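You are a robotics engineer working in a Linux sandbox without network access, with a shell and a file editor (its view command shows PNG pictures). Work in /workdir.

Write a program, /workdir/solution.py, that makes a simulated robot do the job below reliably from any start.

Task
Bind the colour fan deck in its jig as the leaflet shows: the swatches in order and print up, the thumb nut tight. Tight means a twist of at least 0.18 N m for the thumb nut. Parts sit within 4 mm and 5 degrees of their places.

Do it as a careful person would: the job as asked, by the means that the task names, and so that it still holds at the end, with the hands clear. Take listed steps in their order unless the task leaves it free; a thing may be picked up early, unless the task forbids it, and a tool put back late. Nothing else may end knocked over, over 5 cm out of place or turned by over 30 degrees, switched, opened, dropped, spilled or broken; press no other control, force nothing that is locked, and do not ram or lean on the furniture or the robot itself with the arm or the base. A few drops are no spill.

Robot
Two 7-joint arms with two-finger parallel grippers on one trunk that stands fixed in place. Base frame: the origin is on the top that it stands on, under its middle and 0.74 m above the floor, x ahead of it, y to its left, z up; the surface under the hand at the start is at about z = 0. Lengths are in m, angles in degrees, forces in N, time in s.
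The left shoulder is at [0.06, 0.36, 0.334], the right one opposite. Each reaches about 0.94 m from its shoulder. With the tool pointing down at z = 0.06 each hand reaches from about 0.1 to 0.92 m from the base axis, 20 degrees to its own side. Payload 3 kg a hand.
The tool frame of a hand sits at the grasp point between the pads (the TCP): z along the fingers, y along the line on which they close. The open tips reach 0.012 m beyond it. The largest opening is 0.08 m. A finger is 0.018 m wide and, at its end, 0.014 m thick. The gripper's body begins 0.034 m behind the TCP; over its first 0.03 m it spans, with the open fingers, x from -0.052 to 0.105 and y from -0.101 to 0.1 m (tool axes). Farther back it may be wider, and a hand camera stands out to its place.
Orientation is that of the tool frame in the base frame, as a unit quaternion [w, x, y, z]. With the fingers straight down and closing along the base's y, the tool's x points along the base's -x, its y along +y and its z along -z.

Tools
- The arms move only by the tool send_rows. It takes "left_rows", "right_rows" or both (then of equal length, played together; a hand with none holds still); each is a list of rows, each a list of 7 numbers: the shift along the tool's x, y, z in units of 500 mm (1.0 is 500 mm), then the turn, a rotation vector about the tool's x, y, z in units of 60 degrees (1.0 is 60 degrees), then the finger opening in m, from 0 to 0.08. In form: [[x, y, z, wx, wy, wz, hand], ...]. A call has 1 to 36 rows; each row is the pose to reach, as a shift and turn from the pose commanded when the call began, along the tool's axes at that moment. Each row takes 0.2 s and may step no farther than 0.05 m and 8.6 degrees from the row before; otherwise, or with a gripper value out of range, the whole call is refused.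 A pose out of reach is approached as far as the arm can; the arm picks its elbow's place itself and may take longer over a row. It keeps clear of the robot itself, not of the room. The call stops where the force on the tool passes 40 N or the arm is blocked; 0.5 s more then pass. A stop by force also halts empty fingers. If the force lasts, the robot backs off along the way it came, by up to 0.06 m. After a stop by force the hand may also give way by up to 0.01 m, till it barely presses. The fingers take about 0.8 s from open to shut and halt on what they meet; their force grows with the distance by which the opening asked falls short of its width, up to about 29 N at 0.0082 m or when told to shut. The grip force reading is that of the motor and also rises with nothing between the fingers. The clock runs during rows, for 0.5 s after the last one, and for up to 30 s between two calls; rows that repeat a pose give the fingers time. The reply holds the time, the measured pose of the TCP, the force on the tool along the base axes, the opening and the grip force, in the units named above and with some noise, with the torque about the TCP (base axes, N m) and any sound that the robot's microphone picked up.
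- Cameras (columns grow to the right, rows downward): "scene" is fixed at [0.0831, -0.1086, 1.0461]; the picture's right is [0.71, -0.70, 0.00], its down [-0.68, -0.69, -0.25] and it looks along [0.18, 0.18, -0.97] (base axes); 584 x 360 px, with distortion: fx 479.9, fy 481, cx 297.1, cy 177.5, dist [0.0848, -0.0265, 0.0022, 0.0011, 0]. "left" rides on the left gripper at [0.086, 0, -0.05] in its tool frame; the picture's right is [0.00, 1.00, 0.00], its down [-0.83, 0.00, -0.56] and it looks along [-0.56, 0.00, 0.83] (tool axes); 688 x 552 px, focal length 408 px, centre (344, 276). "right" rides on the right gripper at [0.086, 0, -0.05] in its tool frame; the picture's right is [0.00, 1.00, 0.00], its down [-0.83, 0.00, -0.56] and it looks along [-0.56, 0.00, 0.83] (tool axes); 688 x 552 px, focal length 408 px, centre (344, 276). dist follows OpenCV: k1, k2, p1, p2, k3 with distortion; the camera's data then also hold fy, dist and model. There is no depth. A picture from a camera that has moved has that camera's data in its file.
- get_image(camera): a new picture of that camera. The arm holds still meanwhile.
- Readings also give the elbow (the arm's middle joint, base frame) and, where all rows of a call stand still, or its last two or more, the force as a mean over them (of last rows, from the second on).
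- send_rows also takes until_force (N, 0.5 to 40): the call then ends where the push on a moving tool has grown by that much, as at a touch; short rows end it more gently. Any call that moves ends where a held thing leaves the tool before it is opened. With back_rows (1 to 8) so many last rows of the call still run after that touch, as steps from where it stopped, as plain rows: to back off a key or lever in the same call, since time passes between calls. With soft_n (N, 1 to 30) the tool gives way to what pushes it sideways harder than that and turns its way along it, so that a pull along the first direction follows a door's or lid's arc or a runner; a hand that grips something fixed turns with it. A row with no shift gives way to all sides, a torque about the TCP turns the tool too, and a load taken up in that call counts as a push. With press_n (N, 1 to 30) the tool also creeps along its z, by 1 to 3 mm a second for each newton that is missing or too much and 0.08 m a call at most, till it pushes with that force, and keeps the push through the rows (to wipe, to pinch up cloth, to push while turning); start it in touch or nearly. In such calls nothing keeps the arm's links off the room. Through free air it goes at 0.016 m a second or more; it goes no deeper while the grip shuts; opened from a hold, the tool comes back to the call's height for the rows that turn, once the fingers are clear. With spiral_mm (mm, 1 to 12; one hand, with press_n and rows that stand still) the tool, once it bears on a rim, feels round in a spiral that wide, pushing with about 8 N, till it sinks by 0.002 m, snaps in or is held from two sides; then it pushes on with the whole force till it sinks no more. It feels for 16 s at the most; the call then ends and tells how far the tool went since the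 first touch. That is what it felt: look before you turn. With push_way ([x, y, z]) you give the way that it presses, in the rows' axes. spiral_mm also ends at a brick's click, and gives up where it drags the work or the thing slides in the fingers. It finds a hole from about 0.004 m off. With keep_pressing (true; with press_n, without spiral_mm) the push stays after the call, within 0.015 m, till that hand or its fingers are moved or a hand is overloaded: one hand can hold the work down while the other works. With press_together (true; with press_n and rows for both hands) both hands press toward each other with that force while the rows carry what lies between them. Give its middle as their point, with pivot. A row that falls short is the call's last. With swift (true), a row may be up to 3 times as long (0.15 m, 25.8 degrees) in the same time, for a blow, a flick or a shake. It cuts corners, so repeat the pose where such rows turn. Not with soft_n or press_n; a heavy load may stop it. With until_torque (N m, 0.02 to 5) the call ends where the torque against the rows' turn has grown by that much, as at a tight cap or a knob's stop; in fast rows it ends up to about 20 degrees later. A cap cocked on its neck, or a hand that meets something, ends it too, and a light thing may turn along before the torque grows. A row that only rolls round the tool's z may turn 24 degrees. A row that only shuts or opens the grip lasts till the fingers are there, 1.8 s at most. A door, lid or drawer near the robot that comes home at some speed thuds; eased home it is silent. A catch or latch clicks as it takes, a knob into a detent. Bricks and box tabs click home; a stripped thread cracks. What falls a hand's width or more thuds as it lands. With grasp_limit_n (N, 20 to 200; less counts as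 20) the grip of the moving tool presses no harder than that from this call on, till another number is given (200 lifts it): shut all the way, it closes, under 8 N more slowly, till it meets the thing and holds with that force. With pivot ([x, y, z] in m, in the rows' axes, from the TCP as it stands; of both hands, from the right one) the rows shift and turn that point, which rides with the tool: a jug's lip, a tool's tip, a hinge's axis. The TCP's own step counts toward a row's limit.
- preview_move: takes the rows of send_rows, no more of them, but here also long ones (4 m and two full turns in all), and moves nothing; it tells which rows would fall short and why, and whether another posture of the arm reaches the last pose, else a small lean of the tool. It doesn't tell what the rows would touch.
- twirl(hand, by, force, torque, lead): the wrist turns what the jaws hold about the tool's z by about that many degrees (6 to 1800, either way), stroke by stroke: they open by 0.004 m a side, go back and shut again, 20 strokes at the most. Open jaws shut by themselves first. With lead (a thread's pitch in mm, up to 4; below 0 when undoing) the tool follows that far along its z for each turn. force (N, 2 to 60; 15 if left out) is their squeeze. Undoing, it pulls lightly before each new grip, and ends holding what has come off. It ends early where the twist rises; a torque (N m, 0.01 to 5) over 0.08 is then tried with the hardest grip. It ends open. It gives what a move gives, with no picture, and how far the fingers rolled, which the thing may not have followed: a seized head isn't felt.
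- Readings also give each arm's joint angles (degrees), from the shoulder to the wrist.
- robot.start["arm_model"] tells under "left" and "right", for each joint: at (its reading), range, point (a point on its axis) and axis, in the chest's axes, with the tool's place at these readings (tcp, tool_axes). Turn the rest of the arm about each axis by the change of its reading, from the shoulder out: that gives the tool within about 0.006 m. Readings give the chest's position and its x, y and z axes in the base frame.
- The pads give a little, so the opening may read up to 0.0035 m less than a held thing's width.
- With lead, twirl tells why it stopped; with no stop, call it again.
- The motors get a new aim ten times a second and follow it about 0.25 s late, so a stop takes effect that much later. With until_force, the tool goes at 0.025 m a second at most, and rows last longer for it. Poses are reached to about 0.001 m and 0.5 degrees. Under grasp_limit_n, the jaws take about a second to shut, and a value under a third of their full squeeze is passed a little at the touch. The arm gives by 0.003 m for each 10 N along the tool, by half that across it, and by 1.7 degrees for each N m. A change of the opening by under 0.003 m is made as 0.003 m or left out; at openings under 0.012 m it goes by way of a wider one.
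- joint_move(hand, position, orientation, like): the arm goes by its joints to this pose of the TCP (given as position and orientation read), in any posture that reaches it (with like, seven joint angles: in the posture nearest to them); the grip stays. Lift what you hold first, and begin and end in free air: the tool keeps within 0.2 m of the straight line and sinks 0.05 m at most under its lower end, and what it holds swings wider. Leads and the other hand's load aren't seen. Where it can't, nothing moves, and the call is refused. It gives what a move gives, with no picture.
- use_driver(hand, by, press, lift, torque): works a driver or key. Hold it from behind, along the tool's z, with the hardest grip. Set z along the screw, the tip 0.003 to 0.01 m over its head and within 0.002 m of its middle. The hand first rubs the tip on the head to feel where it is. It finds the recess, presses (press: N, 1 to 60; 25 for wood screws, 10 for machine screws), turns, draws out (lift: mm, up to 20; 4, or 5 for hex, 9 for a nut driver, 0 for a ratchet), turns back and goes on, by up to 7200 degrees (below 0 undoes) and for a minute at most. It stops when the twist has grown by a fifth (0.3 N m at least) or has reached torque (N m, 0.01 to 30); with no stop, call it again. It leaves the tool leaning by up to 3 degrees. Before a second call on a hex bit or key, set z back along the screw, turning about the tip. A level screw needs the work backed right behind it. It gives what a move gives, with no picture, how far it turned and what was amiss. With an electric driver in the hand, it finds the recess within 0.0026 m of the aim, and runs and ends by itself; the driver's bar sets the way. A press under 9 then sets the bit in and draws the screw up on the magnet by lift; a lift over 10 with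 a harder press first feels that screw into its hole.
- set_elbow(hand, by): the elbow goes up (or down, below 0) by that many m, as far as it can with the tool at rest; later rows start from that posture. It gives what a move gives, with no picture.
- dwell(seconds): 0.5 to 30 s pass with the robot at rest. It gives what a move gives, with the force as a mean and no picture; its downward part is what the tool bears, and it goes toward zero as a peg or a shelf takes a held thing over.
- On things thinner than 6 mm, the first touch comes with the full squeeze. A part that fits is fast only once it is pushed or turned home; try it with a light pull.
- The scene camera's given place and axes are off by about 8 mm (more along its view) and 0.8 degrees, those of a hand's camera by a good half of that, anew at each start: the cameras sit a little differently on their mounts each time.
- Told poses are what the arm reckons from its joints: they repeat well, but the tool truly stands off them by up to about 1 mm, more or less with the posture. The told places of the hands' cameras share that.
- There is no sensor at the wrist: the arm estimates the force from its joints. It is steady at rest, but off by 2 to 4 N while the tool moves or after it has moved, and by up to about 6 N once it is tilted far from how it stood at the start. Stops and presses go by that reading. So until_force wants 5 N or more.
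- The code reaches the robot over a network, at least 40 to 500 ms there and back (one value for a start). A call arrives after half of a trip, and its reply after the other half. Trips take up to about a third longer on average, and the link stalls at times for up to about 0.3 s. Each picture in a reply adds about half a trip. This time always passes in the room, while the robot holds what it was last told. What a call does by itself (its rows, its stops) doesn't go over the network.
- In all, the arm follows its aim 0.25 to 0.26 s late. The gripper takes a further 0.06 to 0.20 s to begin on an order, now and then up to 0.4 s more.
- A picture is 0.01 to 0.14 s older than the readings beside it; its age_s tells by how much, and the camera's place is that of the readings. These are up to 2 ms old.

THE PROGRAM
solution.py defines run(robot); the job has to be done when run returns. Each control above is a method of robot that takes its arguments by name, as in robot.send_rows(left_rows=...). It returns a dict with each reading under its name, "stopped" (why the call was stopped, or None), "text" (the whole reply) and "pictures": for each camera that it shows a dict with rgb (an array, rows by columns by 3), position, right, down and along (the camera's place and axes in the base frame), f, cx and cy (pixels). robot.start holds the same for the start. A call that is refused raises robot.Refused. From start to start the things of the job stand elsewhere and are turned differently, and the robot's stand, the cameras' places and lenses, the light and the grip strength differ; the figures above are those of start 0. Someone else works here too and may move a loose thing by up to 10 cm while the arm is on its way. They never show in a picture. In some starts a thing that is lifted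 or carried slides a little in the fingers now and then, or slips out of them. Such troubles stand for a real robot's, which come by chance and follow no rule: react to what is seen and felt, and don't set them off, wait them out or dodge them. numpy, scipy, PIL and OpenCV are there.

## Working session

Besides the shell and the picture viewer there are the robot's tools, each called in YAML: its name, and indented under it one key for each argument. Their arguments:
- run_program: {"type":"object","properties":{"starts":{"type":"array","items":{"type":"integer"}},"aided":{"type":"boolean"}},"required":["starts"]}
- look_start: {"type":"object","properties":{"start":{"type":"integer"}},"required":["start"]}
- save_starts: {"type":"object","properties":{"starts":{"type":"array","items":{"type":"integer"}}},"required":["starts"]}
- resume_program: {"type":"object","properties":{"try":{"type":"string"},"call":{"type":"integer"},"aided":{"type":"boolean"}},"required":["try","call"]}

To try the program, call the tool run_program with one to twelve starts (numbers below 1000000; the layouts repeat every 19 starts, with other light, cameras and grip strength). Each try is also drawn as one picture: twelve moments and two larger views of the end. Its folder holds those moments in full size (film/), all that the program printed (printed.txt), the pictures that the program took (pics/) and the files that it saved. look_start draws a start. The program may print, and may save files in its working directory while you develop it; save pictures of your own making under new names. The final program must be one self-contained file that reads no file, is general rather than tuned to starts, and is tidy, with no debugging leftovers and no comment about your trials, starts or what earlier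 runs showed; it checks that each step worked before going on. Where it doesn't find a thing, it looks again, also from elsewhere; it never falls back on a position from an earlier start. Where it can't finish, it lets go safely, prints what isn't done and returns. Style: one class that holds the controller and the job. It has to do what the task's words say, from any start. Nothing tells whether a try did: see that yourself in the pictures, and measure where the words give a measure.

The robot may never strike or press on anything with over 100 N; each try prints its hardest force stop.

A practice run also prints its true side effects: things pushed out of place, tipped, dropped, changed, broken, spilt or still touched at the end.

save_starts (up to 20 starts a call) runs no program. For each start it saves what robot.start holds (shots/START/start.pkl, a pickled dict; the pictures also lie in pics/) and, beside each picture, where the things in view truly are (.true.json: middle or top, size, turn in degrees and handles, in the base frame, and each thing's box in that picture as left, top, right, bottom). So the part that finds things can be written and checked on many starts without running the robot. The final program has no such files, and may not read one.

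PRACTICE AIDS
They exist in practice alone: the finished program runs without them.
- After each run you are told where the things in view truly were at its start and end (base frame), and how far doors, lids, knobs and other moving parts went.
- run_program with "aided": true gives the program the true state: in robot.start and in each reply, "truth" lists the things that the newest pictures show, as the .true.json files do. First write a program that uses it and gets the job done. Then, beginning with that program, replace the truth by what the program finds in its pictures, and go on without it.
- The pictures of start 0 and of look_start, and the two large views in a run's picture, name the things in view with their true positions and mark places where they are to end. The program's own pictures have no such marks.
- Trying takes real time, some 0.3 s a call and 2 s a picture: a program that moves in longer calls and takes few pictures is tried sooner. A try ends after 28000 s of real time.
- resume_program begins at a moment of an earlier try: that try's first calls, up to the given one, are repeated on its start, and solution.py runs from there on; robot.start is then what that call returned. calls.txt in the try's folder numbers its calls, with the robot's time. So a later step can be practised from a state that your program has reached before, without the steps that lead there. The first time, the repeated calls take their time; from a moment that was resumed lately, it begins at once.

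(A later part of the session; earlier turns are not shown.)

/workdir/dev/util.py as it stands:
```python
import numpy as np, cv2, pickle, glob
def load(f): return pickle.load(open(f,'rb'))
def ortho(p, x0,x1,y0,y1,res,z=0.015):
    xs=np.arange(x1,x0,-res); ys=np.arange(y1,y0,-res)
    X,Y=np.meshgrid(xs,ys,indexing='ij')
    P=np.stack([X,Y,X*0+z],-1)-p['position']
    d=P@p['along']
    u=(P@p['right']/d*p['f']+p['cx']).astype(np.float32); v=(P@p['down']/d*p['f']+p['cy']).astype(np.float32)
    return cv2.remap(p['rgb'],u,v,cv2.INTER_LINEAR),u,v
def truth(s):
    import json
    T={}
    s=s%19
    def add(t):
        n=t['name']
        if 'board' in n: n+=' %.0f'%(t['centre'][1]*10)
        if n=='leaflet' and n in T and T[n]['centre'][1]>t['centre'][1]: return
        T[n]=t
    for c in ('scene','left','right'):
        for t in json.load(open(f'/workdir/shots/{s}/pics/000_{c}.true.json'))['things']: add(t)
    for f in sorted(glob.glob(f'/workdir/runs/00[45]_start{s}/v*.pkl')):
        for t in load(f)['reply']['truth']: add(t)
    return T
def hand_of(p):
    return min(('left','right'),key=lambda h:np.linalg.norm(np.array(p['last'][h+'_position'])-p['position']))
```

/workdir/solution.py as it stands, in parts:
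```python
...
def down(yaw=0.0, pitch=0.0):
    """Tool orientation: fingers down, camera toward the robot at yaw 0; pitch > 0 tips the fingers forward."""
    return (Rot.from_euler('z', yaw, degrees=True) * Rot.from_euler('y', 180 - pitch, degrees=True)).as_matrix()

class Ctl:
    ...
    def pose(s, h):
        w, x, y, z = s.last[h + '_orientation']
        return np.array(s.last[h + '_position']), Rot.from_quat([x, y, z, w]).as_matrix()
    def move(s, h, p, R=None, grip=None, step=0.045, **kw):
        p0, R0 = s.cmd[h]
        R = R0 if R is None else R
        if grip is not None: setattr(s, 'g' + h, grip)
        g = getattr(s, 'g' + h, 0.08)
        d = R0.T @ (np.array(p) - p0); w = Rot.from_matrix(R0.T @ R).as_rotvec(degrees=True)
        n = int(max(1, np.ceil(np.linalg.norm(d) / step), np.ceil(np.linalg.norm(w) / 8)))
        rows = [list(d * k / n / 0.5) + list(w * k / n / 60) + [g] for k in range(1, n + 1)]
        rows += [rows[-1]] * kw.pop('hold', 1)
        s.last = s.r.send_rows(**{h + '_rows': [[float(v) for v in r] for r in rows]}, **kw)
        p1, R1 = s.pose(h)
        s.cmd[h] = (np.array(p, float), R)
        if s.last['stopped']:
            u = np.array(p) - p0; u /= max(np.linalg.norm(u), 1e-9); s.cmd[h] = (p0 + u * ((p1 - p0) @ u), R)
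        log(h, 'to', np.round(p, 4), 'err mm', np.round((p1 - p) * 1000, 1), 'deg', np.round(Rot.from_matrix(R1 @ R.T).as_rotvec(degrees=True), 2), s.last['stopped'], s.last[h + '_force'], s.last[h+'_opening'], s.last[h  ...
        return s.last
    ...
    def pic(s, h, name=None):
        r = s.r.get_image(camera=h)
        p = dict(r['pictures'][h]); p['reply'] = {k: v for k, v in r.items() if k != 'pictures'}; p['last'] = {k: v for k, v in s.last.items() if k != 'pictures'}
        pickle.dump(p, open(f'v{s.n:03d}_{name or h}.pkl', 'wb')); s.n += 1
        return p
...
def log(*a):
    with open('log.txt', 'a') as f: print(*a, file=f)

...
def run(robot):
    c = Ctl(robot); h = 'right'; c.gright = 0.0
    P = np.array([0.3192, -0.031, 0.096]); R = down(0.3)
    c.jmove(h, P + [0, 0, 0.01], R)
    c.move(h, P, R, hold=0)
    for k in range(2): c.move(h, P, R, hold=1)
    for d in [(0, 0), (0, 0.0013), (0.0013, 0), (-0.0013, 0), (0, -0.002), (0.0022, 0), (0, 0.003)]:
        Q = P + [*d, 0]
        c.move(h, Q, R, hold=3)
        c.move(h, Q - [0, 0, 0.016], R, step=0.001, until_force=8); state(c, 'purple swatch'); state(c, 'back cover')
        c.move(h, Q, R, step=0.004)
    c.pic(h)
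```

```bash
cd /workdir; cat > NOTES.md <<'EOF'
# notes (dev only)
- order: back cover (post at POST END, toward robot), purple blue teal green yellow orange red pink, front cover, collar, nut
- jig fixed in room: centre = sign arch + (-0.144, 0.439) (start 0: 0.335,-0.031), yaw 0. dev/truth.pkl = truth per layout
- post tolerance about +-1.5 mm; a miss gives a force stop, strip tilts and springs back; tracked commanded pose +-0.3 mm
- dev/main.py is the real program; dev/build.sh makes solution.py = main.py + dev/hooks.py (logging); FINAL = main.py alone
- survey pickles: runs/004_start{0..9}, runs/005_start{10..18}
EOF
cat > dev/main.py <<'EOF'
"""Binds the colour fan deck in its jig: back cover, swatches, front cover, collar, thumb nut.

Poses are 4 x 4 matrices. A part's frame sits on its top face at the middle of its hole (or at
the foot of its post), z up out of the print, x toward the far end. The jig's frame sits on the
table under its middle, x pointing away from the label.
"""
from itertools import product
from types import SimpleNamespace

import cv2
import numpy as np
from numpy.linalg import inv, norm
from scipy import ndimage
from scipy.optimize import least_squares
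from scipy.spatial.transform import Rotation

HANDS = ("left", "right")

# The parts in the leaflet's order: name, shape and colour (in a light that shows the table as WOOD).
PARTS = (
    ("back cover", "cover", (72, 69, 67)),
    ("purple swatch", "strip", (110, 72, 128)),
    ("blue swatch", "strip", (76, 92, 167)),
    ("teal swatch", "strip", (53, 130, 125)),
    ("green swatch", "strip", (106, 168, 80)),
    ("yellow swatch", "strip", (228, 188, 54)),
    ("orange swatch", "strip", (207, 109, 49)),
    ("red swatch", "strip", (207, 74, 67)),
    ("pink swatch", "strip", (209, 130, 148)),
    ("front cover", "strip", (244, 230, 214)),
    ("spacer collar", "collar", (140, 135, 128)),
    ("thumb nut", "nut", (150, 105, 30)),
)
WOOD = np.array([160.0, 125.0, 90.0])
JIG_COLOUR = (100, 72, 52)

# Sizes in m.
NEAR_END, FAR_END, HALF_WIDTH = -0.015, 0.110, 0.020
MIDDLE = (NEAR_END + FAR_END) / 2
POST_LENGTH = 0.057
THICKNESS = {"cover": 0.004, "strip": 0.004, "collar": 0.009, "nut": 0.013}
GRIP_WIDTH = {"cover": 0.008, "strip": 0.040, "collar": 0.019, "nut": 0.026}
RINGS = {"collar": (0.0045, 0.0095), "nut": (0.0042, 0.0131)}
PRINT_BOXES = ((0.045, 0.102, 0.000, 0.009), (0.085, 0.102, -0.014, -0.007))
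JIG_BOX = (-0.084, 0.084, -0.039, 0.039)
JIG_LABEL = (-0.0835, -0.0745, -0.0222, 0.0222)
JIG_SCREWS = tuple(product((-0.076, 0.076), (-0.031, 0.031)))
JIG_PINS = ((-0.048, 0.025, 0.028), (-0.048, -0.025, 0.028), (-0.0675, 0, 0.028),
            (0.0675, 0, 0.028), (0.045, 0.0255, 0.067), (0.045, -0.0255, 0.067))
JIG_BASE_TOP, JIG_BED_TOP, SCREW_TOP, SCREW_RADIUS = 0.008, 0.018, 0.009, 0.0032
POST_TOP = JIG_BED_TOP + THICKNESS["cover"] + POST_LENGTH
BOARD_TOP, RIB_TOP = 0.005, 0.014
FINGERTIP = 0.012
PAD_EDGE = (0.009, 0.0075)

WORKSPACE = (-0.02, 0.66, -0.66, 0.90)
CARRY_HEIGHT = 0.112
NUT_TORQUE = 0.26

# How far a pose may be from its guess: mm along and degrees about its own axes.
FLAT = (30, 30, 2, 0.3, 0.3, 20)
LOOSE = (30, 30, 10, 8, 8, 20)
FIXED = (2, 2, 1, 0.05, 0.05, 0.2)


class Setback(Exception):
    """A step did not work; the part has to be found and taken again."""


def frame(at=(0, 0, 0), yaw=0.0, pitch=0.0, roll=0.0):
    pose = np.eye(4)
    pose[:3, :3] = Rotation.from_euler("ZYX", [yaw, pitch, roll], degrees=True).as_matrix()
    pose[:3, 3] = at
    return pose


def downward(at, yaw=0.0, lean=0.0):
    """A tool pose with the fingers down and the camera on the -x side; lean < 0 raises the camera."""
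    return frame(at, yaw, 180 - lean)


def nudge(change):
    """The small motion given as mm along and degrees about three axes."""
    pose = np.eye(4)
    pose[:3, :3] = cv2.Rodrigues(np.radians(change[3:]))[0]
    pose[:3, 3] = np.divide(change[:3], 1000)
    return pose


def raised(pose, by):
    return frame((0, 0, by)) @ pose


def carry(pose, points):
    return np.asarray(points) @ pose[:3, :3].T + pose[:3, 3]


def yaw_of(pose):
    return np.degrees(np.arctan2(pose[1, 0], pose[0, 0]))


def tilt_of(pose):
    return np.degrees(np.arccos(np.clip(pose[2, 2], -1, 1)))


def gap(first, second):
    """Distance (m) and angle (degrees) between two poses."""
    step = inv(first) @ second
    return norm(step[:3, 3]), np.degrees(Rotation.from_matrix(step[:3, :3]).magnitude())


def patch(box, z, rows, columns):
    """A grid of points on a level rectangle."""
    return np.array(list(product(np.linspace(*box[:2], rows), np.linspace(*box[2:], columns), [z])))


def spokes(count):
    angle = np.arange(count) * 2 * np.pi / count
    return np.c_[np.cos(angle), np.sin(angle), np.zeros(count)]


def within(x, y, box, margin=0.0):
    return (x > box[0] - margin) & (x < box[1] + margin) & (y > box[2] - margin) & (y < box[3] + margin)


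def hue_gap(rgb, colour):
    """How far colours are apart, whatever their brightness."""
    rgb, colour = np.asarray(rgb, np.float32) + 1, np.asarray(colour, np.float32) + 1
    return norm(rgb / rgb.sum(-1, keepdims=True) - colour / colour.sum(), axis=-1)


class FanDeckBinder:
    """Controls the two arms and does the job."""

    def __init__(self, robot):
        self.robot = robot
        self.reading = robot.start
        self.arm = {hand: {key: np.array(value) for key, value in robot.start["arm_model"][hand].items()}
                    for hand in HANDS}
        self.aim = {hand: self.tool(hand) for hand in HANDS}
        self.opening = dict.fromkeys(HANDS, 0.08)
        self.held = dict.fromkeys(HANDS)
        self.mount = {hand: inv(self.tool(hand)) @ self.told_camera(robot.start["pictures"][hand])
                      for hand in HANDS}
        self.mount_error = {hand: np.eye(4) for hand in HANDS}
        self.gain = dict.fromkeys(HANDS)
        self.parts = [SimpleNamespace(name=name, shape=shape, colour=colour, pose=None, in_hand=None,
                                      view=None, done=False) for name, shape, colour in PARTS]
        self.jig = SimpleNamespace(name="jig", shape="jig", colour=JIG_COLOUR, pose=None, done=True)
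        self.jig_seen_by = {}
        self.post = np.array([-MIDDLE, 0.0])
        self.free_slots = []
        self.clutter = None
        self.random = np.random.default_rng(0)

    # ------------------------------------------------------------------ kinematics

    def chain(self, hand, angles):
        """Joint points, joint axes and tool poses for rows of joint angles."""
        arm = self.arm[hand]
        turn = np.tile(np.eye(3), (len(angles), 1, 1))
        shift = np.tile(self.reading["chest position"], (len(angles), 1))
        points, axes = [], []
        for axis, point, angle in zip(arm["axis"], arm["point"], np.radians(angles - arm["at"]).T):
            cross = np.cross(np.eye(3), axis / norm(axis))
            points.append(turn @ point + shift)
            axes.append(turn @ axis)
            angle = angle[:, None, None]
            turn = turn @ (np.eye(3) + np.sin(angle) * cross + (1 - np.cos(angle)) * (cross @ cross))
            shift = points[-1] - turn @ point
        tools = np.tile(np.eye(4), (len(angles), 1, 1))
        tools[:, :3, :3] = turn @ Rotation.from_matrix(arm["tool_axes"].T).as_matrix()
        tools[:, :3, 3] = turn @ arm["tcp"] + shift
        return np.stack(points, 1), np.stack(axes, 1), tools

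    def solve(self, hand, goals, angles, rounds):
        """Joint angles that reach the goals from the given ones, and whether each does."""
        low, high = self.arm[hand]["range"].T + [[1], [-1]]
        for _ in range(rounds):
            points, axes, tools = self.chain(hand, angles)
            twist = Rotation.from_matrix(goals[:, :3, :3] @ tools[:, :3, :3].mT).as_rotvec()
            miss = np.c_[goals[:, :3, 3] - tools[:, :3, 3], 0.25 * twist]
            jacobian = np.concatenate([np.cross(axes, tools[:, None, :3, 3] - points), 0.25 * axes], 2)
            ease = np.clip(np.minimum(angles - low, high - angles) / 12, 0.05, 1)[..., None]
            step = ease * jacobian @ np.linalg.solve(
                jacobian.mT @ (ease * jacobian) + 1e-4 * np.eye(6), miss[..., None])
            step = np.degrees(step[..., 0])
            angles = np.clip(angles + step / np.maximum(1, abs(step).max(1, keepdims=True) / 25), low, high)
        return angles, norm(miss, axis=1) < 5e-4

    def balls(self, hand, angles):
        """The arm as balls: middles and radii; 0-1 are the shoulder, 9 and on the wrist and hand."""
        points, axes, tools = self.chain(hand, angles)
        shoulder, upper, elbow, wrist = (points[:, i] for i in (0, 2, 3, 4))
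        forearm = wrist + axes[:, 4] * ((elbow - wrist) * axes[:, 4]).sum(1, keepdims=True)
        balls = [(shoulder + side * axes[:, 1], 0.065) for side in (-0.065, 0.065)]
        balls += [(shoulder + part * (upper - shoulder), 0.06) for part in (0.4, 0.7)]
        balls += [(elbow + side * axes[:, 3], 0.065) for side in (-0.05, 0.05)]
        balls += [(forearm + part * (wrist - forearm), 0.06) for part in (0.25, 0.5, 0.75)]
        balls += [(wrist + side * axes[:, 5], 0.055) for side in (-0.06, 0.06)]
        on_tool = [((0, 0, z), 0.048) for z in (-0.13, -0.18, -0.23)]
        on_tool += [((0, y, -0.06), 0.03) for y in (-0.075, -0.025, 0.025, 0.075)]
        on_tool += [((0.086, 0, -0.056), 0.025), ((0, 0, 0), FINGERTIP)]
        part = self.held[hand]
        if part is not None:
            on_tool += [(corner, 0.001) for corner in carry(part.in_hand, self.corners(part))]
        balls += [(tools[:, :3, :3] @ np.array(at) + tools[:, :3, 3], radius) for at, radius in on_tool]
        return np.stack([ball[0] for ball in balls], 1), np.array([ball[1] for ball in balls])

    def clearances(self, hand, angles, other_angles=None):
        """For each posture, the room to the robot itself, above the work and before the leaflets."""
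        middles, radii = self.balls(hand, angles)
        x, y, z = np.moveaxis(middles, 2, 0)
        room = [np.hypot(x + 0.01, y) - 0.055 - radii]
        for arm in self.arm.values():
            foot = arm["point"][0]
            out = np.hypot(np.hypot(x - foot[0], y - foot[1]), np.maximum(z - 0.334, 0))
            room.append((out - np.where(z < 0.14, 0.085, 0.07) - radii)[:, 7:])
        others = [(middles[:, :3], radii[:3], 9)]
        if other_angles is not None:
            others.append((*self.balls(self.other(hand), other_angles[None]), 0))
        for centres, sizes, first in others:
            apart = norm(middles[:, first:, None] - centres[:, None], axis=3)
            room.append((apart - sizes).min(2) - radii[first:])
        ahead = (0.47 + 0.58 * np.minimum(z, 0.42) - x) * 0.86 - radii
        return np.c_[np.concatenate(room, 1).min(1), (z - radii).min(1) - 0.092, ahead.min(1)]

    def postures(self, hand, lows, highs):
        """For pairs of a low and a high tool pose: the best posture at the high one, and its cost."""
        inward = 1 if hand == "right" else -1
        away = np.array(lows)[:, :2, 3] - self.arm[hand]["point"][0, :2]
        seeds = np.array([(-0.6 * swing, 10 - 0.4 * abs(swing), swing, 125, wrist, 45, roll)
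                          for swing, wrist in ((0, 0), (60, 40), (-60, -40), (100, 100), (-100, -100))
                          for roll in (-150, -45, 60)])
        angles = np.tile(seeds, (len(lows), 1))
        angles[:, 0] += np.repeat(inward * np.degrees(np.arctan2(away[:, 1], away[:, 0])), len(seeds))
        low, high = self.arm[hand]["range"].T
        cost = np.zeros(len(angles))
        for goals, rounds in ((lows, 30), (highs, 10)):
            before = angles
            angles, reached = self.solve(hand, np.repeat(goals, len(seeds), 0), angles, rounds)
            spare = np.minimum(np.minimum(angles - low, high - angles).min(1), angles[:, 3] - 30)
            room = self.clearances(hand, angles)[:, 0]
            cost = np.maximum(cost, np.where(reached & (room > -0.01), 0, np.inf)
                              + (np.maximum(16 - spare, 0) / 8) ** 2
                              + (np.maximum(0.035 - room, 0) / 0.015) ** 2
                              + (abs(angles[:, 2]) + abs(angles[:, 4])) / 120)
        cost += np.maximum(abs(angles - before).max(1) - 35, 0) / 10
        best = cost.reshape(len(lows), -1).argmin(1) + np.arange(len(lows)) * len(seeds)
        return angles[best], cost[best]

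    # ---------------------------------------------------------------------- motion

    @staticmethod
    def other(hand):
        return HANDS[1 - HANDS.index(hand)]

    def tool(self, hand):
        pose = frame(self.reading[hand + "_position"])
        pose[:3, :3] = Rotation.from_quat(self.reading[hand + "_orientation"], scalar_first=True).as_matrix()
        return pose

    def joints(self, hand):
        return np.array(self.reading[hand + "_joint angles"])

    def check_hold(self, hand):
        part = self.held[hand]
        if part is None:
            return
        part.pose = self.tool(hand) @ part.in_hand
        if abs(self.reading[hand + "_opening"] - GRIP_WIDTH[part.shape]) > 0.004:
            self.held[hand] = None
            raise Setback(f"the {part.name} is not between the fingers")

    def row(self, hand, pose):
        step = inv(self.aim[hand]) @ pose
        turn = Rotation.from_matrix(step[:3, :3]).as_rotvec(degrees=True)
        return np.r_[step[:3, 3] / 0.5, turn / 60]

    def in_reach(self, hand, *poses):
        rows = [[*self.row(hand, pose).tolist(), self.opening[hand]] for pose in poses]
        return "fall short" not in self.robot.preview_move(**{hand + "_rows": rows})["text"]

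    def move(self, hand, goal, stride=0.03, rest=1, **options):
        """Moves the tool in a straight line. Returns False where something stopped it."""
        start, whole = self.aim[hand], self.row(hand, goal)
        length, angle = gap(start, goal)
        count = int(np.clip(np.ceil(max(length / stride, angle / 8)), 1, 36 - rest))
        shares = np.minimum(np.arange(1, count + rest + 1) / count, 1)
        rows = [[*(whole * share).tolist(), self.opening[hand]] for share in shares]
        self.reading = self.robot.send_rows(**{hand + "_rows": rows}, **options)
        self.aim[hand] = goal
        if self.reading["stopped"] and length > 1e-4:
            share = (self.tool(hand) - start)[:3, 3] @ (goal - start)[:3, 3] / length ** 2
            self.aim[hand] = start @ nudge(whole * share * np.repeat([500, 60], 3))
        off, turned = gap(self.aim[hand], self.tool(hand))
        if off > 0.004 or turned > 2:
            self.aim[hand] = self.tool(hand)
        self.check_hold(hand)
        return not self.reading["stopped"] and off <= 0.004

    def settle(self, hand, goal):
        """Moves the tool and takes out what it is left short."""
        self.move(hand, goal, 0.015, rest=2)
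        for _ in range(3):
            miss = (goal - self.tool(hand))[:3, 3]
            if norm(miss) < 0.0007:
                break
            self.aim[hand] = frame(-0.5 * miss) @ self.aim[hand]
            self.move(hand, goal, rest=2)

    def set_fingers(self, hand, opening):
        self.opening[hand] = float(opening)
        self.move(hand, self.aim[hand], rest=3)

    def let_go(self, hand):
        part, self.held[hand] = self.held[hand], None
        self.set_fingers(hand, GRIP_WIDTH[part.shape] + 0.012)

    def rise(self, hand):
        """Lifts the hand and what it holds straight up until they are above the work."""
        lack = -self.clearances(hand, self.joints(hand)[None])[0, 1]
        if lack > 0:
            self.move(hand, raised(self.aim[hand], lack + 0.01), 0.02)

    def find_way(self, hand, goal):
        """Postures that lead to the goal clear of the robot, the work and the leaflets."""
        start, beside = self.joints(hand), self.joints(self.other(hand))
        needed = np.minimum(self.clearances(hand, np.array([start, goal]), beside).min(0) - 0.004, (0.02, 0, 0))
        shares = np.linspace(0, 1, 16)[:, None]
        low, high = self.arm[hand]["range"].T
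        best = (np.inf, None)
        for spread, count in ((0, 1), (8, 80), (20, 200), (45, 500)):
            vias = start + (goal - start) * self.random.uniform(0.25, 0.75, (count, 1, 1))
            vias = np.clip(vias + self.random.normal(0, spread, (count, 1, 7)), low + 1, high - 1)
            ways = np.concatenate([start + (vias - start) * shares, vias + (goal - vias) * shares], 1)
            room = self.clearances(hand, ways.reshape(-1, 7), beside).reshape(count, -1, 3).min(1)
            lack = np.maximum(needed - room, 0).max(1)
            cost = 1e6 * lack + norm(np.diff(ways, axis=1), axis=2).sum(1)
            pick = cost.argmin()
            if lack[pick] < best[0]:
                best = (lack[pick], [vias[pick, 0], goal] if spread else [goal])
            if best[0] == 0:
                break
        if best[0] > 0.008:
            raise Setback(f"no clear way for the {hand} arm")
        return best[1]

    def travel(self, hand, goal):
        """Takes the arm through free air to a posture."""
        if abs(goal - self.joints(hand)).max() < 1:
            return
        self.rise(hand)
        for corner in self.find_way(hand, goal):
            start = self.joints(hand)
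            legs = int(abs(corner - start)[:6].max() // 70) + 1
            for angles in np.linspace(start, corner, legs + 1)[1:]:
                pose = self.chain(hand, angles[None])[2][0]
                quaternion = Rotation.from_matrix(pose[:3, :3]).as_quat(scalar_first=True)
                try:
                    self.reading = self.robot.joint_move(hand=hand, position=pose[:3, 3].tolist(),
                                                         orientation=quaternion.tolist(), like=angles.tolist())
                except self.robot.Refused as refusal:
                    raise Setback(f"the {hand} arm cannot go there: {refusal}") from None
                arrived = not self.reading["stopped"] and gap(pose, self.tool(hand))[0] < 0.006
                self.aim[hand] = pose if arrived else self.tool(hand)
                self.check_hold(hand)
                if self.reading["stopped"]:
                    raise Setback(f"the {hand} arm was stopped: {self.reading['stopped']}")

    def park(self, hand, work=None):
        """Raises an arm out of the way, its narrow side toward work that is close to its foot."""
        turn = -20.0
        if work is not None:
            away = work[:2] - self.arm[hand]["point"][0, :2]
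            if norm(away) < 0.3:
                turn = np.degrees(np.arctan2(away[1], away[0])) * (1 if hand == "right" else -1)
        posture = np.array([turn, -25, 0, 70, 0, 110, 0])
        if abs(posture - self.joints(hand)).max() > 12:
            self.travel(hand, posture)

    def go_above(self, hand, lows, highs, penalties=0.0):
        """Goes to the easiest of the high poses from which its low one is in reach; returns which."""
        angles, cost = self.postures(hand, lows, highs)
        cost = cost + penalties + abs(angles - self.joints(hand)).max(1) / 300
        for pick in np.argsort(cost)[:3]:
            if np.isfinite(cost[pick]):
                self.park(self.other(hand), lows[pick][:3, 3] if lows[pick][2, 3] < 0.2 else None)
                self.travel(hand, angles[pick])
                if lows is highs or self.in_reach(hand, highs[pick], lows[pick]):
                    return pick
        raise Setback(f"the {hand} arm does not reach")

    # ---------------------------------------------------------------------- cameras

    @staticmethod
    def told_camera(picture):
        pose = frame(picture["position"])
        pose[:3, :3] = Rotation.from_matrix(np.c_[picture["right"], picture["down"], picture["along"]]).as_matrix()
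        return pose

    def camera(self, view):
        return view.told @ self.mount_error[view.hand]

    def project(self, view, points, camera=None):
        local = carry(inv(self.camera(view) if camera is None else camera), points)
        return local[..., :2] / np.maximum(local[..., 2:], 0.005) * view.focal + view.centre

    @staticmethod
    def sample(image, pixels):
        values = cv2.remap(image, np.float32(pixels).reshape(len(pixels), -1, 2), None, cv2.INTER_LINEAR)
        return values.reshape(pixels.shape[:-1] + image.shape[2:])

    def blot(self, mask, view, points):
        """Clears the mask where the body with these corners is seen."""
        pixels = np.clip(self.project(view, points), -9000, 9000)
        hull = cv2.convexHull(np.int32(pixels.round()))
        cv2.fillConvexPoly(mask, hull, 0)
        cv2.polylines(mask, [hull], True, 0, 7)

    def look(self, hand):
        """Takes a picture, balanced so that the table has the colour WOOD."""
        picture = self.robot.get_image(camera=hand)["pictures"][hand]
        told = self.told_camera(picture)
        view = SimpleNamespace(hand=hand, told=told, tool=told @ inv(self.mount[hand]), focal=picture["f"],
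                               centre=np.array([picture["cx"], picture["cy"]]), rgb=np.float32(picture["rgb"]),
                               opening=self.reading[hand + "_opening"])
        view.clear = np.zeros(view.rgb.shape[:2], np.float32)
        view.clear[5:-5, 5:-5] = 1
        for side in (-1, 1):
            finger = [(x, side * (view.opening / 2 + y), z) for x in (-0.0105, 0.0105)
                      for y, z in ((0, 0.008), (0.015, 0.008), (0, -0.034), (0.03, -0.034))]
            self.blot(view.clear, view, carry(view.tool, finger))
        if self.gain[hand] is None:
            seen = view.rgb[::4, ::4].reshape(-1, 3)
            wood = WOOD
            for tolerance in (0.06, 0.03, 0.02):
                wood = np.median(seen[hue_gap(seen, wood) < tolerance], 0)
            self.gain[hand] = np.float32(WOOD / wood)
        view.rgb *= self.gain[hand]
        return view

    def look_at(self, hand, point, distance, yaws=(0,), leans=(-34,)):
        """Takes a picture of a point from whichever of the given sides is easiest."""
        poses = [downward((0, 0, 0), yaw, lean) for lean in leans for yaw in yaws]
        poses = [frame(point - carry(pose @ self.mount[hand], (0, -0.1 * distance, distance))) @ pose
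                 for pose in poses]
        self.go_above(hand, poses, poses)
        if self.held[hand] is None:
            self.opening[hand] = 0.08
        self.move(hand, self.aim[hand])
        return self.look(hand)

    def top_view(self, view, z, step, box=WORKSPACE):
        """The picture laid onto a level plane: colours, where they are valid, and the points."""
        x, y = np.meshgrid(np.arange(*box[:2], step), np.arange(*box[2:], step), indexing="ij")
        points = np.stack([x, y, np.full_like(x, z)], -1)
        pixels = self.project(view, points)
        valid = self.sample(view.clear, pixels) > 0.99
        crop = (ndimage.find_objects(np.uint8(valid)) or [np.s_[:2, :2]])[0]
        return self.sample(cv2.GaussianBlur(view.rgb, (0, 0), 0.8), pixels[crop]), valid[crop], points[crop]

    # ----------------------------------------------------------------- fitting poses

    @staticmethod
    def corners(thing):
        if thing.shape == "jig":
            return np.array(list(product(JIG_BOX[:2], JIG_BOX[2:], (0, JIG_BED_TOP))))
        if thing.shape in RINGS:
            rim = spokes(8) * RINGS[thing.shape][1]
            return np.r_[rim, rim - (0, 0, THICKNESS[thing.shape])]
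        return np.array(list(product((NEAR_END, FAR_END), (-HALF_WIDTH, HALF_WIDTH), (-THICKNESS["strip"], 0))))

    @staticmethod
    def outline(shape, eye, opening):
        """A shape as seen from the eye: edge points, directions out of its face, points on the face."""
        def rectangle(box, top, bottom, out):
            for axis, end in product((0, 1), (0, 1)):
                normal = np.eye(3)[axis] * (2 * end - 1)
                first, last = box[2 - 2 * axis:4 - 2 * axis]
                points = np.empty((int(np.clip((last - first) / 0.002, 6, 32)), 3))
                points[:, axis] = box[2 * axis + end]
                points[:, 1 - axis] = np.linspace(first + 0.002, last - 0.002, len(points))
                points[:, 2] = bottom if (eye - points[0])[axis] * normal[axis] > 0 else top
                yield points, np.tile(out * normal, (len(points), 1))

        def circle(middle, radius, out, count):
            return middle + radius * spokes(count), out * spokes(count)

        if shape == "jig":
            edges = [circle((x, y, SCREW_TOP), SCREW_RADIUS, -1, 12) for x, y in JIG_SCREWS]
            edges += rectangle(JIG_LABEL, JIG_BASE_TOP, JIG_BASE_TOP, -1)
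            face = patch((-0.068, 0.068, -0.034, 0.034), JIG_BASE_TOP, 30, 2)
        elif shape == "pads":
            across = np.r_[-1, 1][:, None] * (opening / 2 + np.linspace(0.003, 0.009, 10))
            points = np.array([(PAD_EDGE[0], y, PAD_EDGE[1]) for y in across.ravel()])
            edges = [(points, np.tile((1.0, 0, 0), (len(points), 1)))]
            face = points - (0, 0, 0.002)
        elif shape in RINGS:
            inner, outer = RINGS[shape]
            edges = [circle(0, inner, -1, 32), circle(0, outer, 1, 32)]
            face = spokes(24) * (inner + outer) / 2
        else:
            edges = list(rectangle((NEAR_END, FAR_END, -HALF_WIDTH, HALF_WIDTH), 0, -THICKNESS[shape], 1))
            face = patch((NEAR_END + 0.004, FAR_END - 0.004, -0.016, 0.016), 0, 24, 5)
        return np.concatenate([edge[0] for edge in edges]), np.concatenate([edge[1] for edge in edges]), face

    def visible(self, thing, view):
        """Where in the picture nothing known stands before the thing."""
        if thing.shape == "pads":
            return np.ones_like(view.clear)
        mask = view.clear.copy()
        held = self.held[view.hand]
        if held is not None and held is not thing:
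            self.blot(mask, view, carry(view.tool @ held.in_hand, self.corners(held)))
        if thing.shape == "jig":
            for part in self.parts:
                if part is not held and part.pose is not None and (part.done or part.shape == "cover"):
                    self.blot(mask, view, carry(part.pose, self.corners(part)))
        return mask

    def find_edges(self, thing, pose, view, mask, reach):
        """Looks across each expected edge for the place where the face's colour ends."""
        points, outward, face = self.outline(thing.shape, (inv(pose) @ self.camera(view))[:3, 3], view.opening)
        face = self.project(view, carry(pose, face))
        face = face[self.sample(mask, face) > 0.99]
        pixels = self.project(view, carry(pose, points))
        shown = self.sample(mask, pixels) > 0.99
        if len(face) < 4 or not shown.any():
            return None
        points, outward, pixels = points[shown], outward[shown], pixels[shown]
        along = self.project(view, carry(pose, points + 1e-4 * np.cross(outward, (0, 0, 1)))) - pixels
        along /= norm(along, axis=1, keepdims=True)
        across = along[:, ::-1] * (1, -1)
        out = self.project(view, carry(pose, points + 1e-4 * outward)) - pixels
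        across *= np.sign((out * across).sum(1, keepdims=True))

        colours = self.sample(view.rgb, face)
        if thing.shape == "strip":
            colours = colours[hue_gap(colours, thing.colour) < 0.6 * hue_gap(WOOD, thing.colour)]
            if len(colours) < 4:
                return None
        colour = np.median(colours, 0)
        offsets = np.arange(-reach - 5, reach + 5.1, 0.5)
        lines = pixels[:, None] + across[:, None] * offsets[:, None]
        change = np.mean([self.sample(view.rgb, lines + side * along[:, None]) for side in (-1.5, 0, 1.5)], 0) - colour
        if thing.shape == "strip":
            # Shading changes only the brightness, so the side faces count with the top.
            change -= 0.85 * (change @ colour)[..., None] * colour / (colour @ colour)
        change = norm(change, axis=2)
        slope = 2 * ndimage.gaussian_filter1d(change, 2, axis=1, order=1)
        peaks = (slope >= np.roll(slope, 1, 1)) & (slope > np.roll(slope, -1, 1)) & (abs(offsets) <= reach)
        merit = peaks * (self.sample(mask, lines) > 0.99) * slope / (1 + (np.roll(change, 7, 1) / 20) ** 2)
        merit /= 1 + (offsets / (1.5 * reach)) ** 2
        best, rows = np.clip(merit.argmax(1), 1, len(offsets) - 2), np.arange(len(points))
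        before, peak, after = (slope[rows, best + k] for k in (-1, 0, 1))
        offset = offsets[best] + 0.25 * (before - after) / np.minimum(before - 2 * peak + after, -1e-6)
        found = merit[rows, best] > 1.2
        return SimpleNamespace(view=view, points=points[found], across=across[found], expected=len(points),
                               pixels=(pixels + across * offset[:, None])[found])

    def misfit(self, edges, pose, camera=None):
        """How many pixels each found edge lies from where the pose puts it."""
        return ((self.project(edges.view, carry(pose, edges.points), camera) - edges.pixels) * edges.across).sum(1)

    def fit(self, thing, guess, views, spread, reaches=(12, 6, 3)):
        """Fits a thing's edges to pictures. Returns its pose and the share of edges that agree."""
        masks = [self.visible(thing, view) for view in views]
        change = np.zeros(6)

        def errors(trial):
            pose = guess @ nudge(trial)
            return np.concatenate([self.misfit(edges, pose) for edges in found] + [trial / spread])

        for reach in reaches:
            found = [self.find_edges(thing, guess @ nudge(change), view, mask, reach)
                     for view, mask in zip(views, masks)]
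            found = [edges for edges in found if edges is not None]
            if sum(len(edges.points) for edges in found) < 16:
                return guess, 0.0
            change = self.minimise(errors, change, reach / 5)
        agreeing = (abs(errors(change)[:-6]) < 1.2).sum()
        return guess @ nudge(change), agreeing / sum(edges.expected for edges in found)

    @staticmethod
    def minimise(errors, values, scale):
        """Least squares that discounts stray edges; the last errors are one prior for each value."""
        def loss(squares):
            rho = np.array([np.log1p(squares), 1 / (1 + squares), np.zeros_like(squares)])
            rho[0, -len(values):], rho[1, -len(values):] = squares[-len(values):], 1
            return rho

        return least_squares(errors, values, loss=loss, f_scale=scale, max_nfev=20, ftol=1e-4).x

    def calibrate(self, hand):
        """Finds how the camera really sits, from the finger pads and from circling over a swatch."""
        swatches = [part for part in self.parts[1:9] if part.pose is not None]
        foot = self.arm[hand]["point"][0, :2]
        swatches.sort(key=lambda part: abs(norm(self.middle(part)[:2] - foot) - 0.52)
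                      + abs(self.middle(part)[0] - 0.32))
        pads = SimpleNamespace(shape="pads")
        for part in swatches[:3]:
            above = frame(self.middle(part) + (0, 0, 0.11))
            stations = [above @ downward((0, y, 0), yaw) for y, yaw in ((0, -80), (0, 80), (0.05, 0), (-0.05, 0))]
            try:
                self.go_above(hand, stations[2:3], stations[3:])
            except Setback:
                continue
            views = []
            for station in stations:
                if self.in_reach(hand, station):
                    self.move(hand, station, rest=2)
                    views.append(self.look(hand))
            if len(views) < 3:
                continue
            values, spread = np.zeros(12), np.r_[4, 4, 4, 0.5, 0.5, 0.5, FLAT[:3], 0.05, 0.05, FLAT[5]]
            guess = self.spot(part, views[-1])[0]
            guess = self.fit(part, guess, views[-1:], FLAT)[0]

            def errors(trial):
                mount, pose = nudge(trial[:6]), guess @ nudge(trial[6:])
                return np.concatenate([self.misfit(edges, pose if thing is part else edges.view.tool,
                                                   edges.view.told @ mount) for thing, edges in found]
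                                      + [trial / spread])

            for reach in (36, 18, 8, 3):
                found = [(thing, self.find_edges(thing, pose, view, self.visible(thing, view), reach))
                         for view in views for thing, pose in ((part, guess @ nudge(values[6:])), (pads, view.tool))]
                found = [(thing, edges) for thing, edges in found if edges is not None]
                values = self.minimise(errors, values, reach / 5)
                self.mount_error[hand] = nudge(values[:6])
            if (abs(errors(values)) < 1.2).sum() > 70 * len(views):
                return
            self.mount_error[hand] = np.eye(4)
        raise Setback(f"the {hand} camera could not be calibrated")

    # ---------------------------------------------------------------- finding things

    @staticmethod
    def middle(part):
        return carry(part.pose, (MIDDLE if part.shape in ("strip", "cover") else 0, 0, 0))

    @staticmethod
    def likeness(thing, rgb):
        """From 1 where a colour is the thing's to 0 where it is not."""
        light = rgb.sum(-1) / sum(thing.colour)
        off = hue_gap(rgb, thing.colour)
        if thing.shape == "jig":
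            return np.clip((1.35 - light) / 0.3, 0, 1) * np.clip((0.08 - off) / 0.03, 0, 1)
        if thing.shape == "cover":
            return np.clip((1.6 - light) / 0.4, 0, 1) * np.clip((0.075 - off) / 0.04, 0, 1)
        rivals = [WOOD, JIG_COLOUR] + [colour for _, _, colour in PARTS[1:10] if colour != thing.colour]
        rival = np.min([hue_gap(rgb, colour) for colour in rivals], 0)
        return np.clip(0.5 + (rival - off) / 0.04, 0, 1) * np.clip((light - 0.4) / 0.15, 0, 1)

    @staticmethod
    def match(evidence, points, step, pattern, radius, yaws):
        """Slides and turns a pattern over a map; returns the best pose and its score, 1 at most."""
        axis = np.arange(-int(radius / step), int(radius / step) + 1) * step
        x, y = np.meshgrid(axis, axis, indexing="ij")
        best = (np.eye(4), -np.inf)
        for yaw in yaws:
            cos, sin = np.cos(np.radians(yaw)), np.sin(np.radians(yaw))
            kernel = np.float32(pattern(x * cos + y * sin, y * cos - x * sin))
            scores = cv2.filter2D(np.float32(evidence), -1, kernel / abs(kernel).sum(),
                                  borderType=cv2.BORDER_CONSTANT)
            if scores.max() > best[1]:
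                best = (frame(points[np.unravel_index(scores.argmax(), scores.shape)], yaw), scores.max())
        return best

    def brightness(self, view, pose, points):
        return self.sample(view.rgb, self.project(view, carry(pose, points))).mean(-1)

    def print_strength(self, view, pose):
        """How much the brightness varies where a strip in this pose has its lettering."""
        values = np.concatenate([self.brightness(view, pose, patch(box, 0, 40, 6)) for box in PRINT_BOXES])
        return abs(values - np.median(values)).mean() / (np.median(values) + 1)

    def right_way_round(self, part, pose, views):
        """Of a plate's pose and the one turned end for end, the one with the hole or post in place."""
        def evidence(trial, view):
            if part.shape == "cover":
                return self.print_strength(view, trial)
            hole, around = (self.sample(view.rgb, self.project(view, carry(trial, spokes(12) * radius)))
                            for radius in (0.002, 0.009))
            return norm(hole - np.median(around, 0), axis=1).mean()

        return max((pose, pose @ frame((2 * MIDDLE, 0, 0), 180)),
                   key=lambda trial: sum(evidence(trial, view) for view in views))

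    def spot(self, thing, view, box=WORKSPACE):
        """The likeliest rough pose of a plate or the jig in one picture, and a score up to 1."""
        is_jig = thing.shape == "jig"
        rgb, valid, points = self.top_view(view, JIG_BASE_TOP if is_jig else JIG_BED_TOP, 0.003, box)
        shape = JIG_BOX if is_jig else (NEAR_END - MIDDLE, FAR_END - MIDDLE, -HALF_WIDTH, HALF_WIDTH)
        evidence = (2 * ndimage.grey_closing(self.likeness(thing, rgb), 3) - 1) * valid
        pose, score = self.match(evidence, points, 0.003,
                                 lambda x, y: 2.0 * within(x, y, shape) - within(x, y, shape, 0.011),
                                 0.11 if is_jig else 0.082, range(-90, 90, 5))
        if not is_jig:
            return pose @ frame((-MIDDLE, 0, 0)), score

        def fittings(x, y):
            screws = sum(np.hypot(x - a, y - b) < SCREW_RADIUS for a, b in JIG_SCREWS)
            bright, rim = 3.0 * screws + within(x, y, JIG_LABEL), within(x, y, JIG_BOX) & (abs(x) > 0.066)
            return bright - rim * bright.sum() / rim.sum()

        rgb, valid, points = self.top_view(view, JIG_BASE_TOP, 0.001, self.around(pose[:3, 3], 0.11))
        yaws = [yaw_of(pose) + half + turn for half in (0, 180) for turn in range(-8, 9)]
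        return self.match(np.minimum(rgb[..., 2], 160) * valid, points, 0.001, fittings, 0.094, yaws)[0], score

    @staticmethod
    def around(point, radius):
        return point[0] - radius, point[0] + radius, point[1] - radius, point[1] + radius

    def spot_rings(self, part, view, z=0.011):
        """Rough poses of what looks like this ring, with scores: a dark hole in an even, round face."""
        inner, outer = RINGS[part.shape]
        rgb, valid, points = self.top_view(view, z, 0.001)
        light = np.log(rgb.mean(-1) + 10)
        pit = ndimage.gaussian_filter(light, 5) - ndimage.gaussian_filter(light, 2)
        pits = (pit == ndimage.maximum_filter(pit, 9)) & (pit > 0.08) & (ndimage.minimum_filter(valid, 15) > 0)
        found = []
        for point in points[pits]:
            hole, face, inside, outside = (self.sample(view.rgb, self.project(view, point + spokes(24) * radius))
                                           for radius in (inner / 3, (inner + outer) / 2, outer - 0.002, outer + 0.003))
            colour = np.median(face, 0)
            depth = 1 - hole.mean() / (np.percentile(face.mean(1), 15) + 1)
            uneven = np.percentile(norm(np.r_[face, inside] - colour, axis=1), 80) / norm(colour + 1)
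            rim = np.percentile(hue_gap(outside, colour), 25)
            own = hue_gap(colour, part.colour) / (hue_gap(colour, WOOD) + 0.01)
            score = min(depth / 0.4, 1) * min(rim / 0.04, 1) * np.clip(1.5 - uneven / 0.3, 0, 1) * np.clip(2 - own, 0, 1)
            if score > 0.2:
                found.append((frame(point), score))
        return found

    def sightings(self, thing, views):
        """Poses where the pictures show the thing, the most credible first."""
        found = []
        for view in views:
            if thing.shape in RINGS:
                found += self.spot_rings(thing, view)
                continue
            pose, score = self.spot(thing, view)
            if score > 0.35:
                pose, share = self.fit(thing, pose, [view], FLAT, (3, 2) if thing.shape == "jig" else (8, 4, 3))
                if thing.shape != "jig":
                    pose = self.right_way_round(thing, pose, [view])
                found.append((pose, score * (0.5 + share)))
        if thing.shape in RINGS:
            found = [(pose, score + 0.3 * sum(other for at, other in found if gap(pose, at)[0] < 0.008)
                      - 5 * max(gap(pose, self.jig.pose)[0] - 0.45, 0)) for pose, score in found]
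        poses = []
        for pose, score in sorted(found, key=lambda item: -item[1]):
            if score > 0 and all(gap(pose, kept)[0] > 0.015 for kept in poses):
                poses.append(pose)
        return poses

    def survey(self, shift=0.0):
        """Pictures of the whole table from above."""
        stations = (("right", 0.24, -0.08), ("right", 0.40, -0.36), ("right", 0.42, -0.10),
                    ("left", 0.24, 0.18), ("left", 0.42, 0.16), ("left", 0.36, 0.52))
        return [self.look_at(hand, np.array([x - shift, y + shift, 0]), 0.46) for hand, x, y in stations]

    def note_places(self, views):
        for thing in [self.jig] + [part for part in self.parts if not part.done]:
            if self.jig.pose is not None or thing is self.jig:
                thing.pose = next(iter(self.sightings(thing, views)), None)

    def map_clutter(self, views):
        """Heights up to which something foreign to the job may stand, on a 5 mm grid."""
        x, y = np.meshgrid(np.arange(*WORKSPACE[:2], 0.005), np.arange(*WORKSPACE[2:], 0.005), indexing="ij")
        levels = np.arange(0.02, 0.121, 0.01)
        taken, seen = np.ones((len(levels), *x.shape), bool), np.zeros((len(levels), *x.shape), bool)
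        for view in views:
            foreign = np.float32(hue_gap(cv2.GaussianBlur(view.rgb, (0, 0), 1.5), WOOD) > 0.06)
            for thing in [self.jig] + self.parts:
                if thing.pose is not None:
                    self.blot(foreign, view, carry(thing.pose, self.corners(thing)))
            foreign = ndimage.grey_closing(ndimage.grey_opening(foreign, 7), 9)
            for level, z in enumerate(levels):
                pixels = self.project(view, np.stack([x, y, np.full_like(x, z)], -1))
                valid = self.sample(view.clear, pixels) > 0.99
                taken[level] &= ~valid | (self.sample(foreign, pixels) > 0.5)
                seen[level] |= valid
        self.clutter = ndimage.maximum_filter(((taken & seen) * levels[:, None, None]).max(0), 3)

    def nearest_hand(self, point):
        """The hand to which a point is handiest."""
        return min(HANDS, key=lambda hand: abs(norm(point[:2] - self.arm[hand]["point"][0, :2]) - 0.52))

    def measure(self, part, guess, views):
        """The part's pose from close pictures, or None where they do not show it near the guess."""
        if part.shape in RINGS:
            found = [item for item in self.spot_rings(part, views[-1]) if gap(item[0], guess)[0] < 0.13]
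            if not found:
                return None
            start = max(found, key=lambda item: item[1] - 5 * gap(item[0], guess)[0])[0]
            pose, share = self.fit(part, start, views, (10, 10, 4, 0.5, 0.5, 0.1), (8, 4, 3))
            return pose if share > 0.5 else None
        start, score = self.spot(part, views[-1], self.around(guess[:3, 3], 0.22))
        if score < 0.3:
            return None
        pose, share = self.fit(part, start, views, LOOSE, (16, 8, 4, 3))
        for roll, pitch in ((12, 0), (-12, 0), (0, 12), (0, -12)):
            if share < 0.85:
                tilted = start @ frame((MIDDLE, 0, 0), 0, pitch, roll) @ frame((-MIDDLE, 0, 0))
                pose, share = max((pose, share), self.fit(part, tilted, views, LOOSE, (24, 12, 6, 3)),
                                  key=lambda result: result[1])
        return self.right_way_round(part, pose, views) if share > 0.5 else None

    def inspect(self, part, guess):
        """Looks closely from two sides at where the part is thought to be. Returns whether it is there."""
        point = carry(guess, (0 if part.shape in RINGS else MIDDLE, 0, 0))
        point[2] = min(point[2], 0.03)
        hand = self.nearest_hand(point)
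        views = [self.look_at(hand, point, 0.23, (yaw, 0.5 * yaw), (-5, -15)) for yaw in (-70, 70)]
        pose = self.measure(part, guess, views)
        if pose is not None:
            part.pose, part.view = pose, views[-1]
        return pose is not None

    def search(self, part):
        """Finds a part anew: where it was, around there, then all over the table."""
        def looks():
            if part.pose is not None:
                point = self.middle(part) * (1, 1, 0)
                yield [self.look_at(self.nearest_hand(point), point, 0.38, (0, -40, 40), (-34, -20))]
            yield self.survey(0.03)
            yield self.survey(-0.04)

        for views in looks():
            if any(self.inspect(part, guess) for guess in self.sightings(part, views)[:3]):
                return
        part.pose = None
        raise Setback(f"the {part.name} is nowhere to be seen")

    # -------------------------------------------------------------- choosing a grasp

    def seat(self, part, hand=None):
        """Where the part belongs, as that hand has seen the jig."""
        top = JIG_BED_TOP + sum(THICKNESS[shape] for _, shape, _ in PARTS[:self.rank(part) + 1])
        return self.jig_seen_by.get(hand, self.jig.pose) @ frame((*self.post, top))

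    @staticmethod
    def rank(part):
        return [name for name, _, _ in PARTS].index(part.name)

    @staticmethod
    def over(pose, grasp):
        """The tool pose that holds a part at carrying height over the given pose."""
        return raised(pose @ grasp, CARRY_HEIGHT - pose[2, 3] + FAR_END * max(-pose[2, 0], 0))

    def grasps(self, part):
        """Ways to take the part: tool pose in its frame, cost, and whether it can be fitted so."""
        def height(lean, below):
            tip = FINGERTIP * np.cos(np.radians(lean)) + 0.007 * abs(np.sin(np.radians(lean)))
            return tip - THICKNESS[part.shape] - below

        if part.shape == "cover":
            return [(downward((0, 0, POST_LENGTH - 0.007), yaw, lean),
                     abs(lean) / 15 + 0.3 * abs(np.sin(np.radians(yaw))), True)
                    for yaw in range(0, 360, 30) for lean in (0, -20, -40)]
        if part.shape in RINGS:
            return [(downward((0, 0, height(lean, -0.0015)), yaw, lean), abs(lean) / 12, lean == 0)
                    for yaw in range(0, 360, 15) for lean in (0, -18, -32)]
        on_ribs = self.middle(part)[2] > RIB_TOP + 0.001
        return [(downward((along, 0, height(lean, 0.003 if on_ribs else -0.0006)), yaw, lean),
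                 abs(lean) / (12 if on_ribs else 6) + abs(along - 0.038) / 0.02, yaw == 0)
                for yaw in (0, 180) for along in (0.03, 0.038, 0.047, 0.056, 0.065) for lean in (0, -10, -20, 10)]

    def crowding(self, part, tool):
        """A cost for how far the hand in this pose reaches into the things around."""
        body = np.r_[patch((-0.024, 0.024, -0.1, 0.1), -0.036, 4, 21), patch((-0.04, 0.04, -0.1, 0.1), -0.07, 2, 21),
                     patch((0.07, 0.105, -0.018, 0.018), -0.036, 5, 5), patch((-0.01, 0.01, -0.04, 0.04), -0.01, 2, 9)]
        points = carry(tool, body)
        cells = np.int32(((points[:, :2] - WORKSPACE[::2]) / 0.005).round())
        heights = np.maximum(self.clutter[tuple(np.clip(cells, 0, np.subtract(self.clutter.shape, 1)).T)], 0.02)
        uprights = JIG_PINS + (((*self.post, POST_TOP),) if part.shape != "cover" else ())
        hard = 0.0
        for top in carry(self.jig.pose, uprights):
            near = norm(points[:, :2] - top[:2], axis=1) < 0.014
            hard = max(hard, np.max(top[2] + 0.004 - points[near, 2], initial=0))
        return np.sqrt(np.maximum(heights + 0.005 - points[:, 2], 0).sum() / 0.1) + hard / 0.002

    def roughness(self, part, tool):
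        """A cost for edges in the picture where the fingertips are to come down."""
        if part.shape == "cover" or part.view is None:
            return 0.0
        half, cost = GRIP_WIDTH[part.shape] / 2, 0.0
        for side in (-1, 1):
            points = carry(tool, patch((-0.012, 0.012, side * (half + 0.005), side * (half + 0.022)), FINGERTIP, 13, 9))
            points[:, 2] = max(self.middle(part)[2] - THICKNESS[part.shape], BOARD_TOP)
            pixels = self.project(part.view, points).reshape(13, 9, 2)
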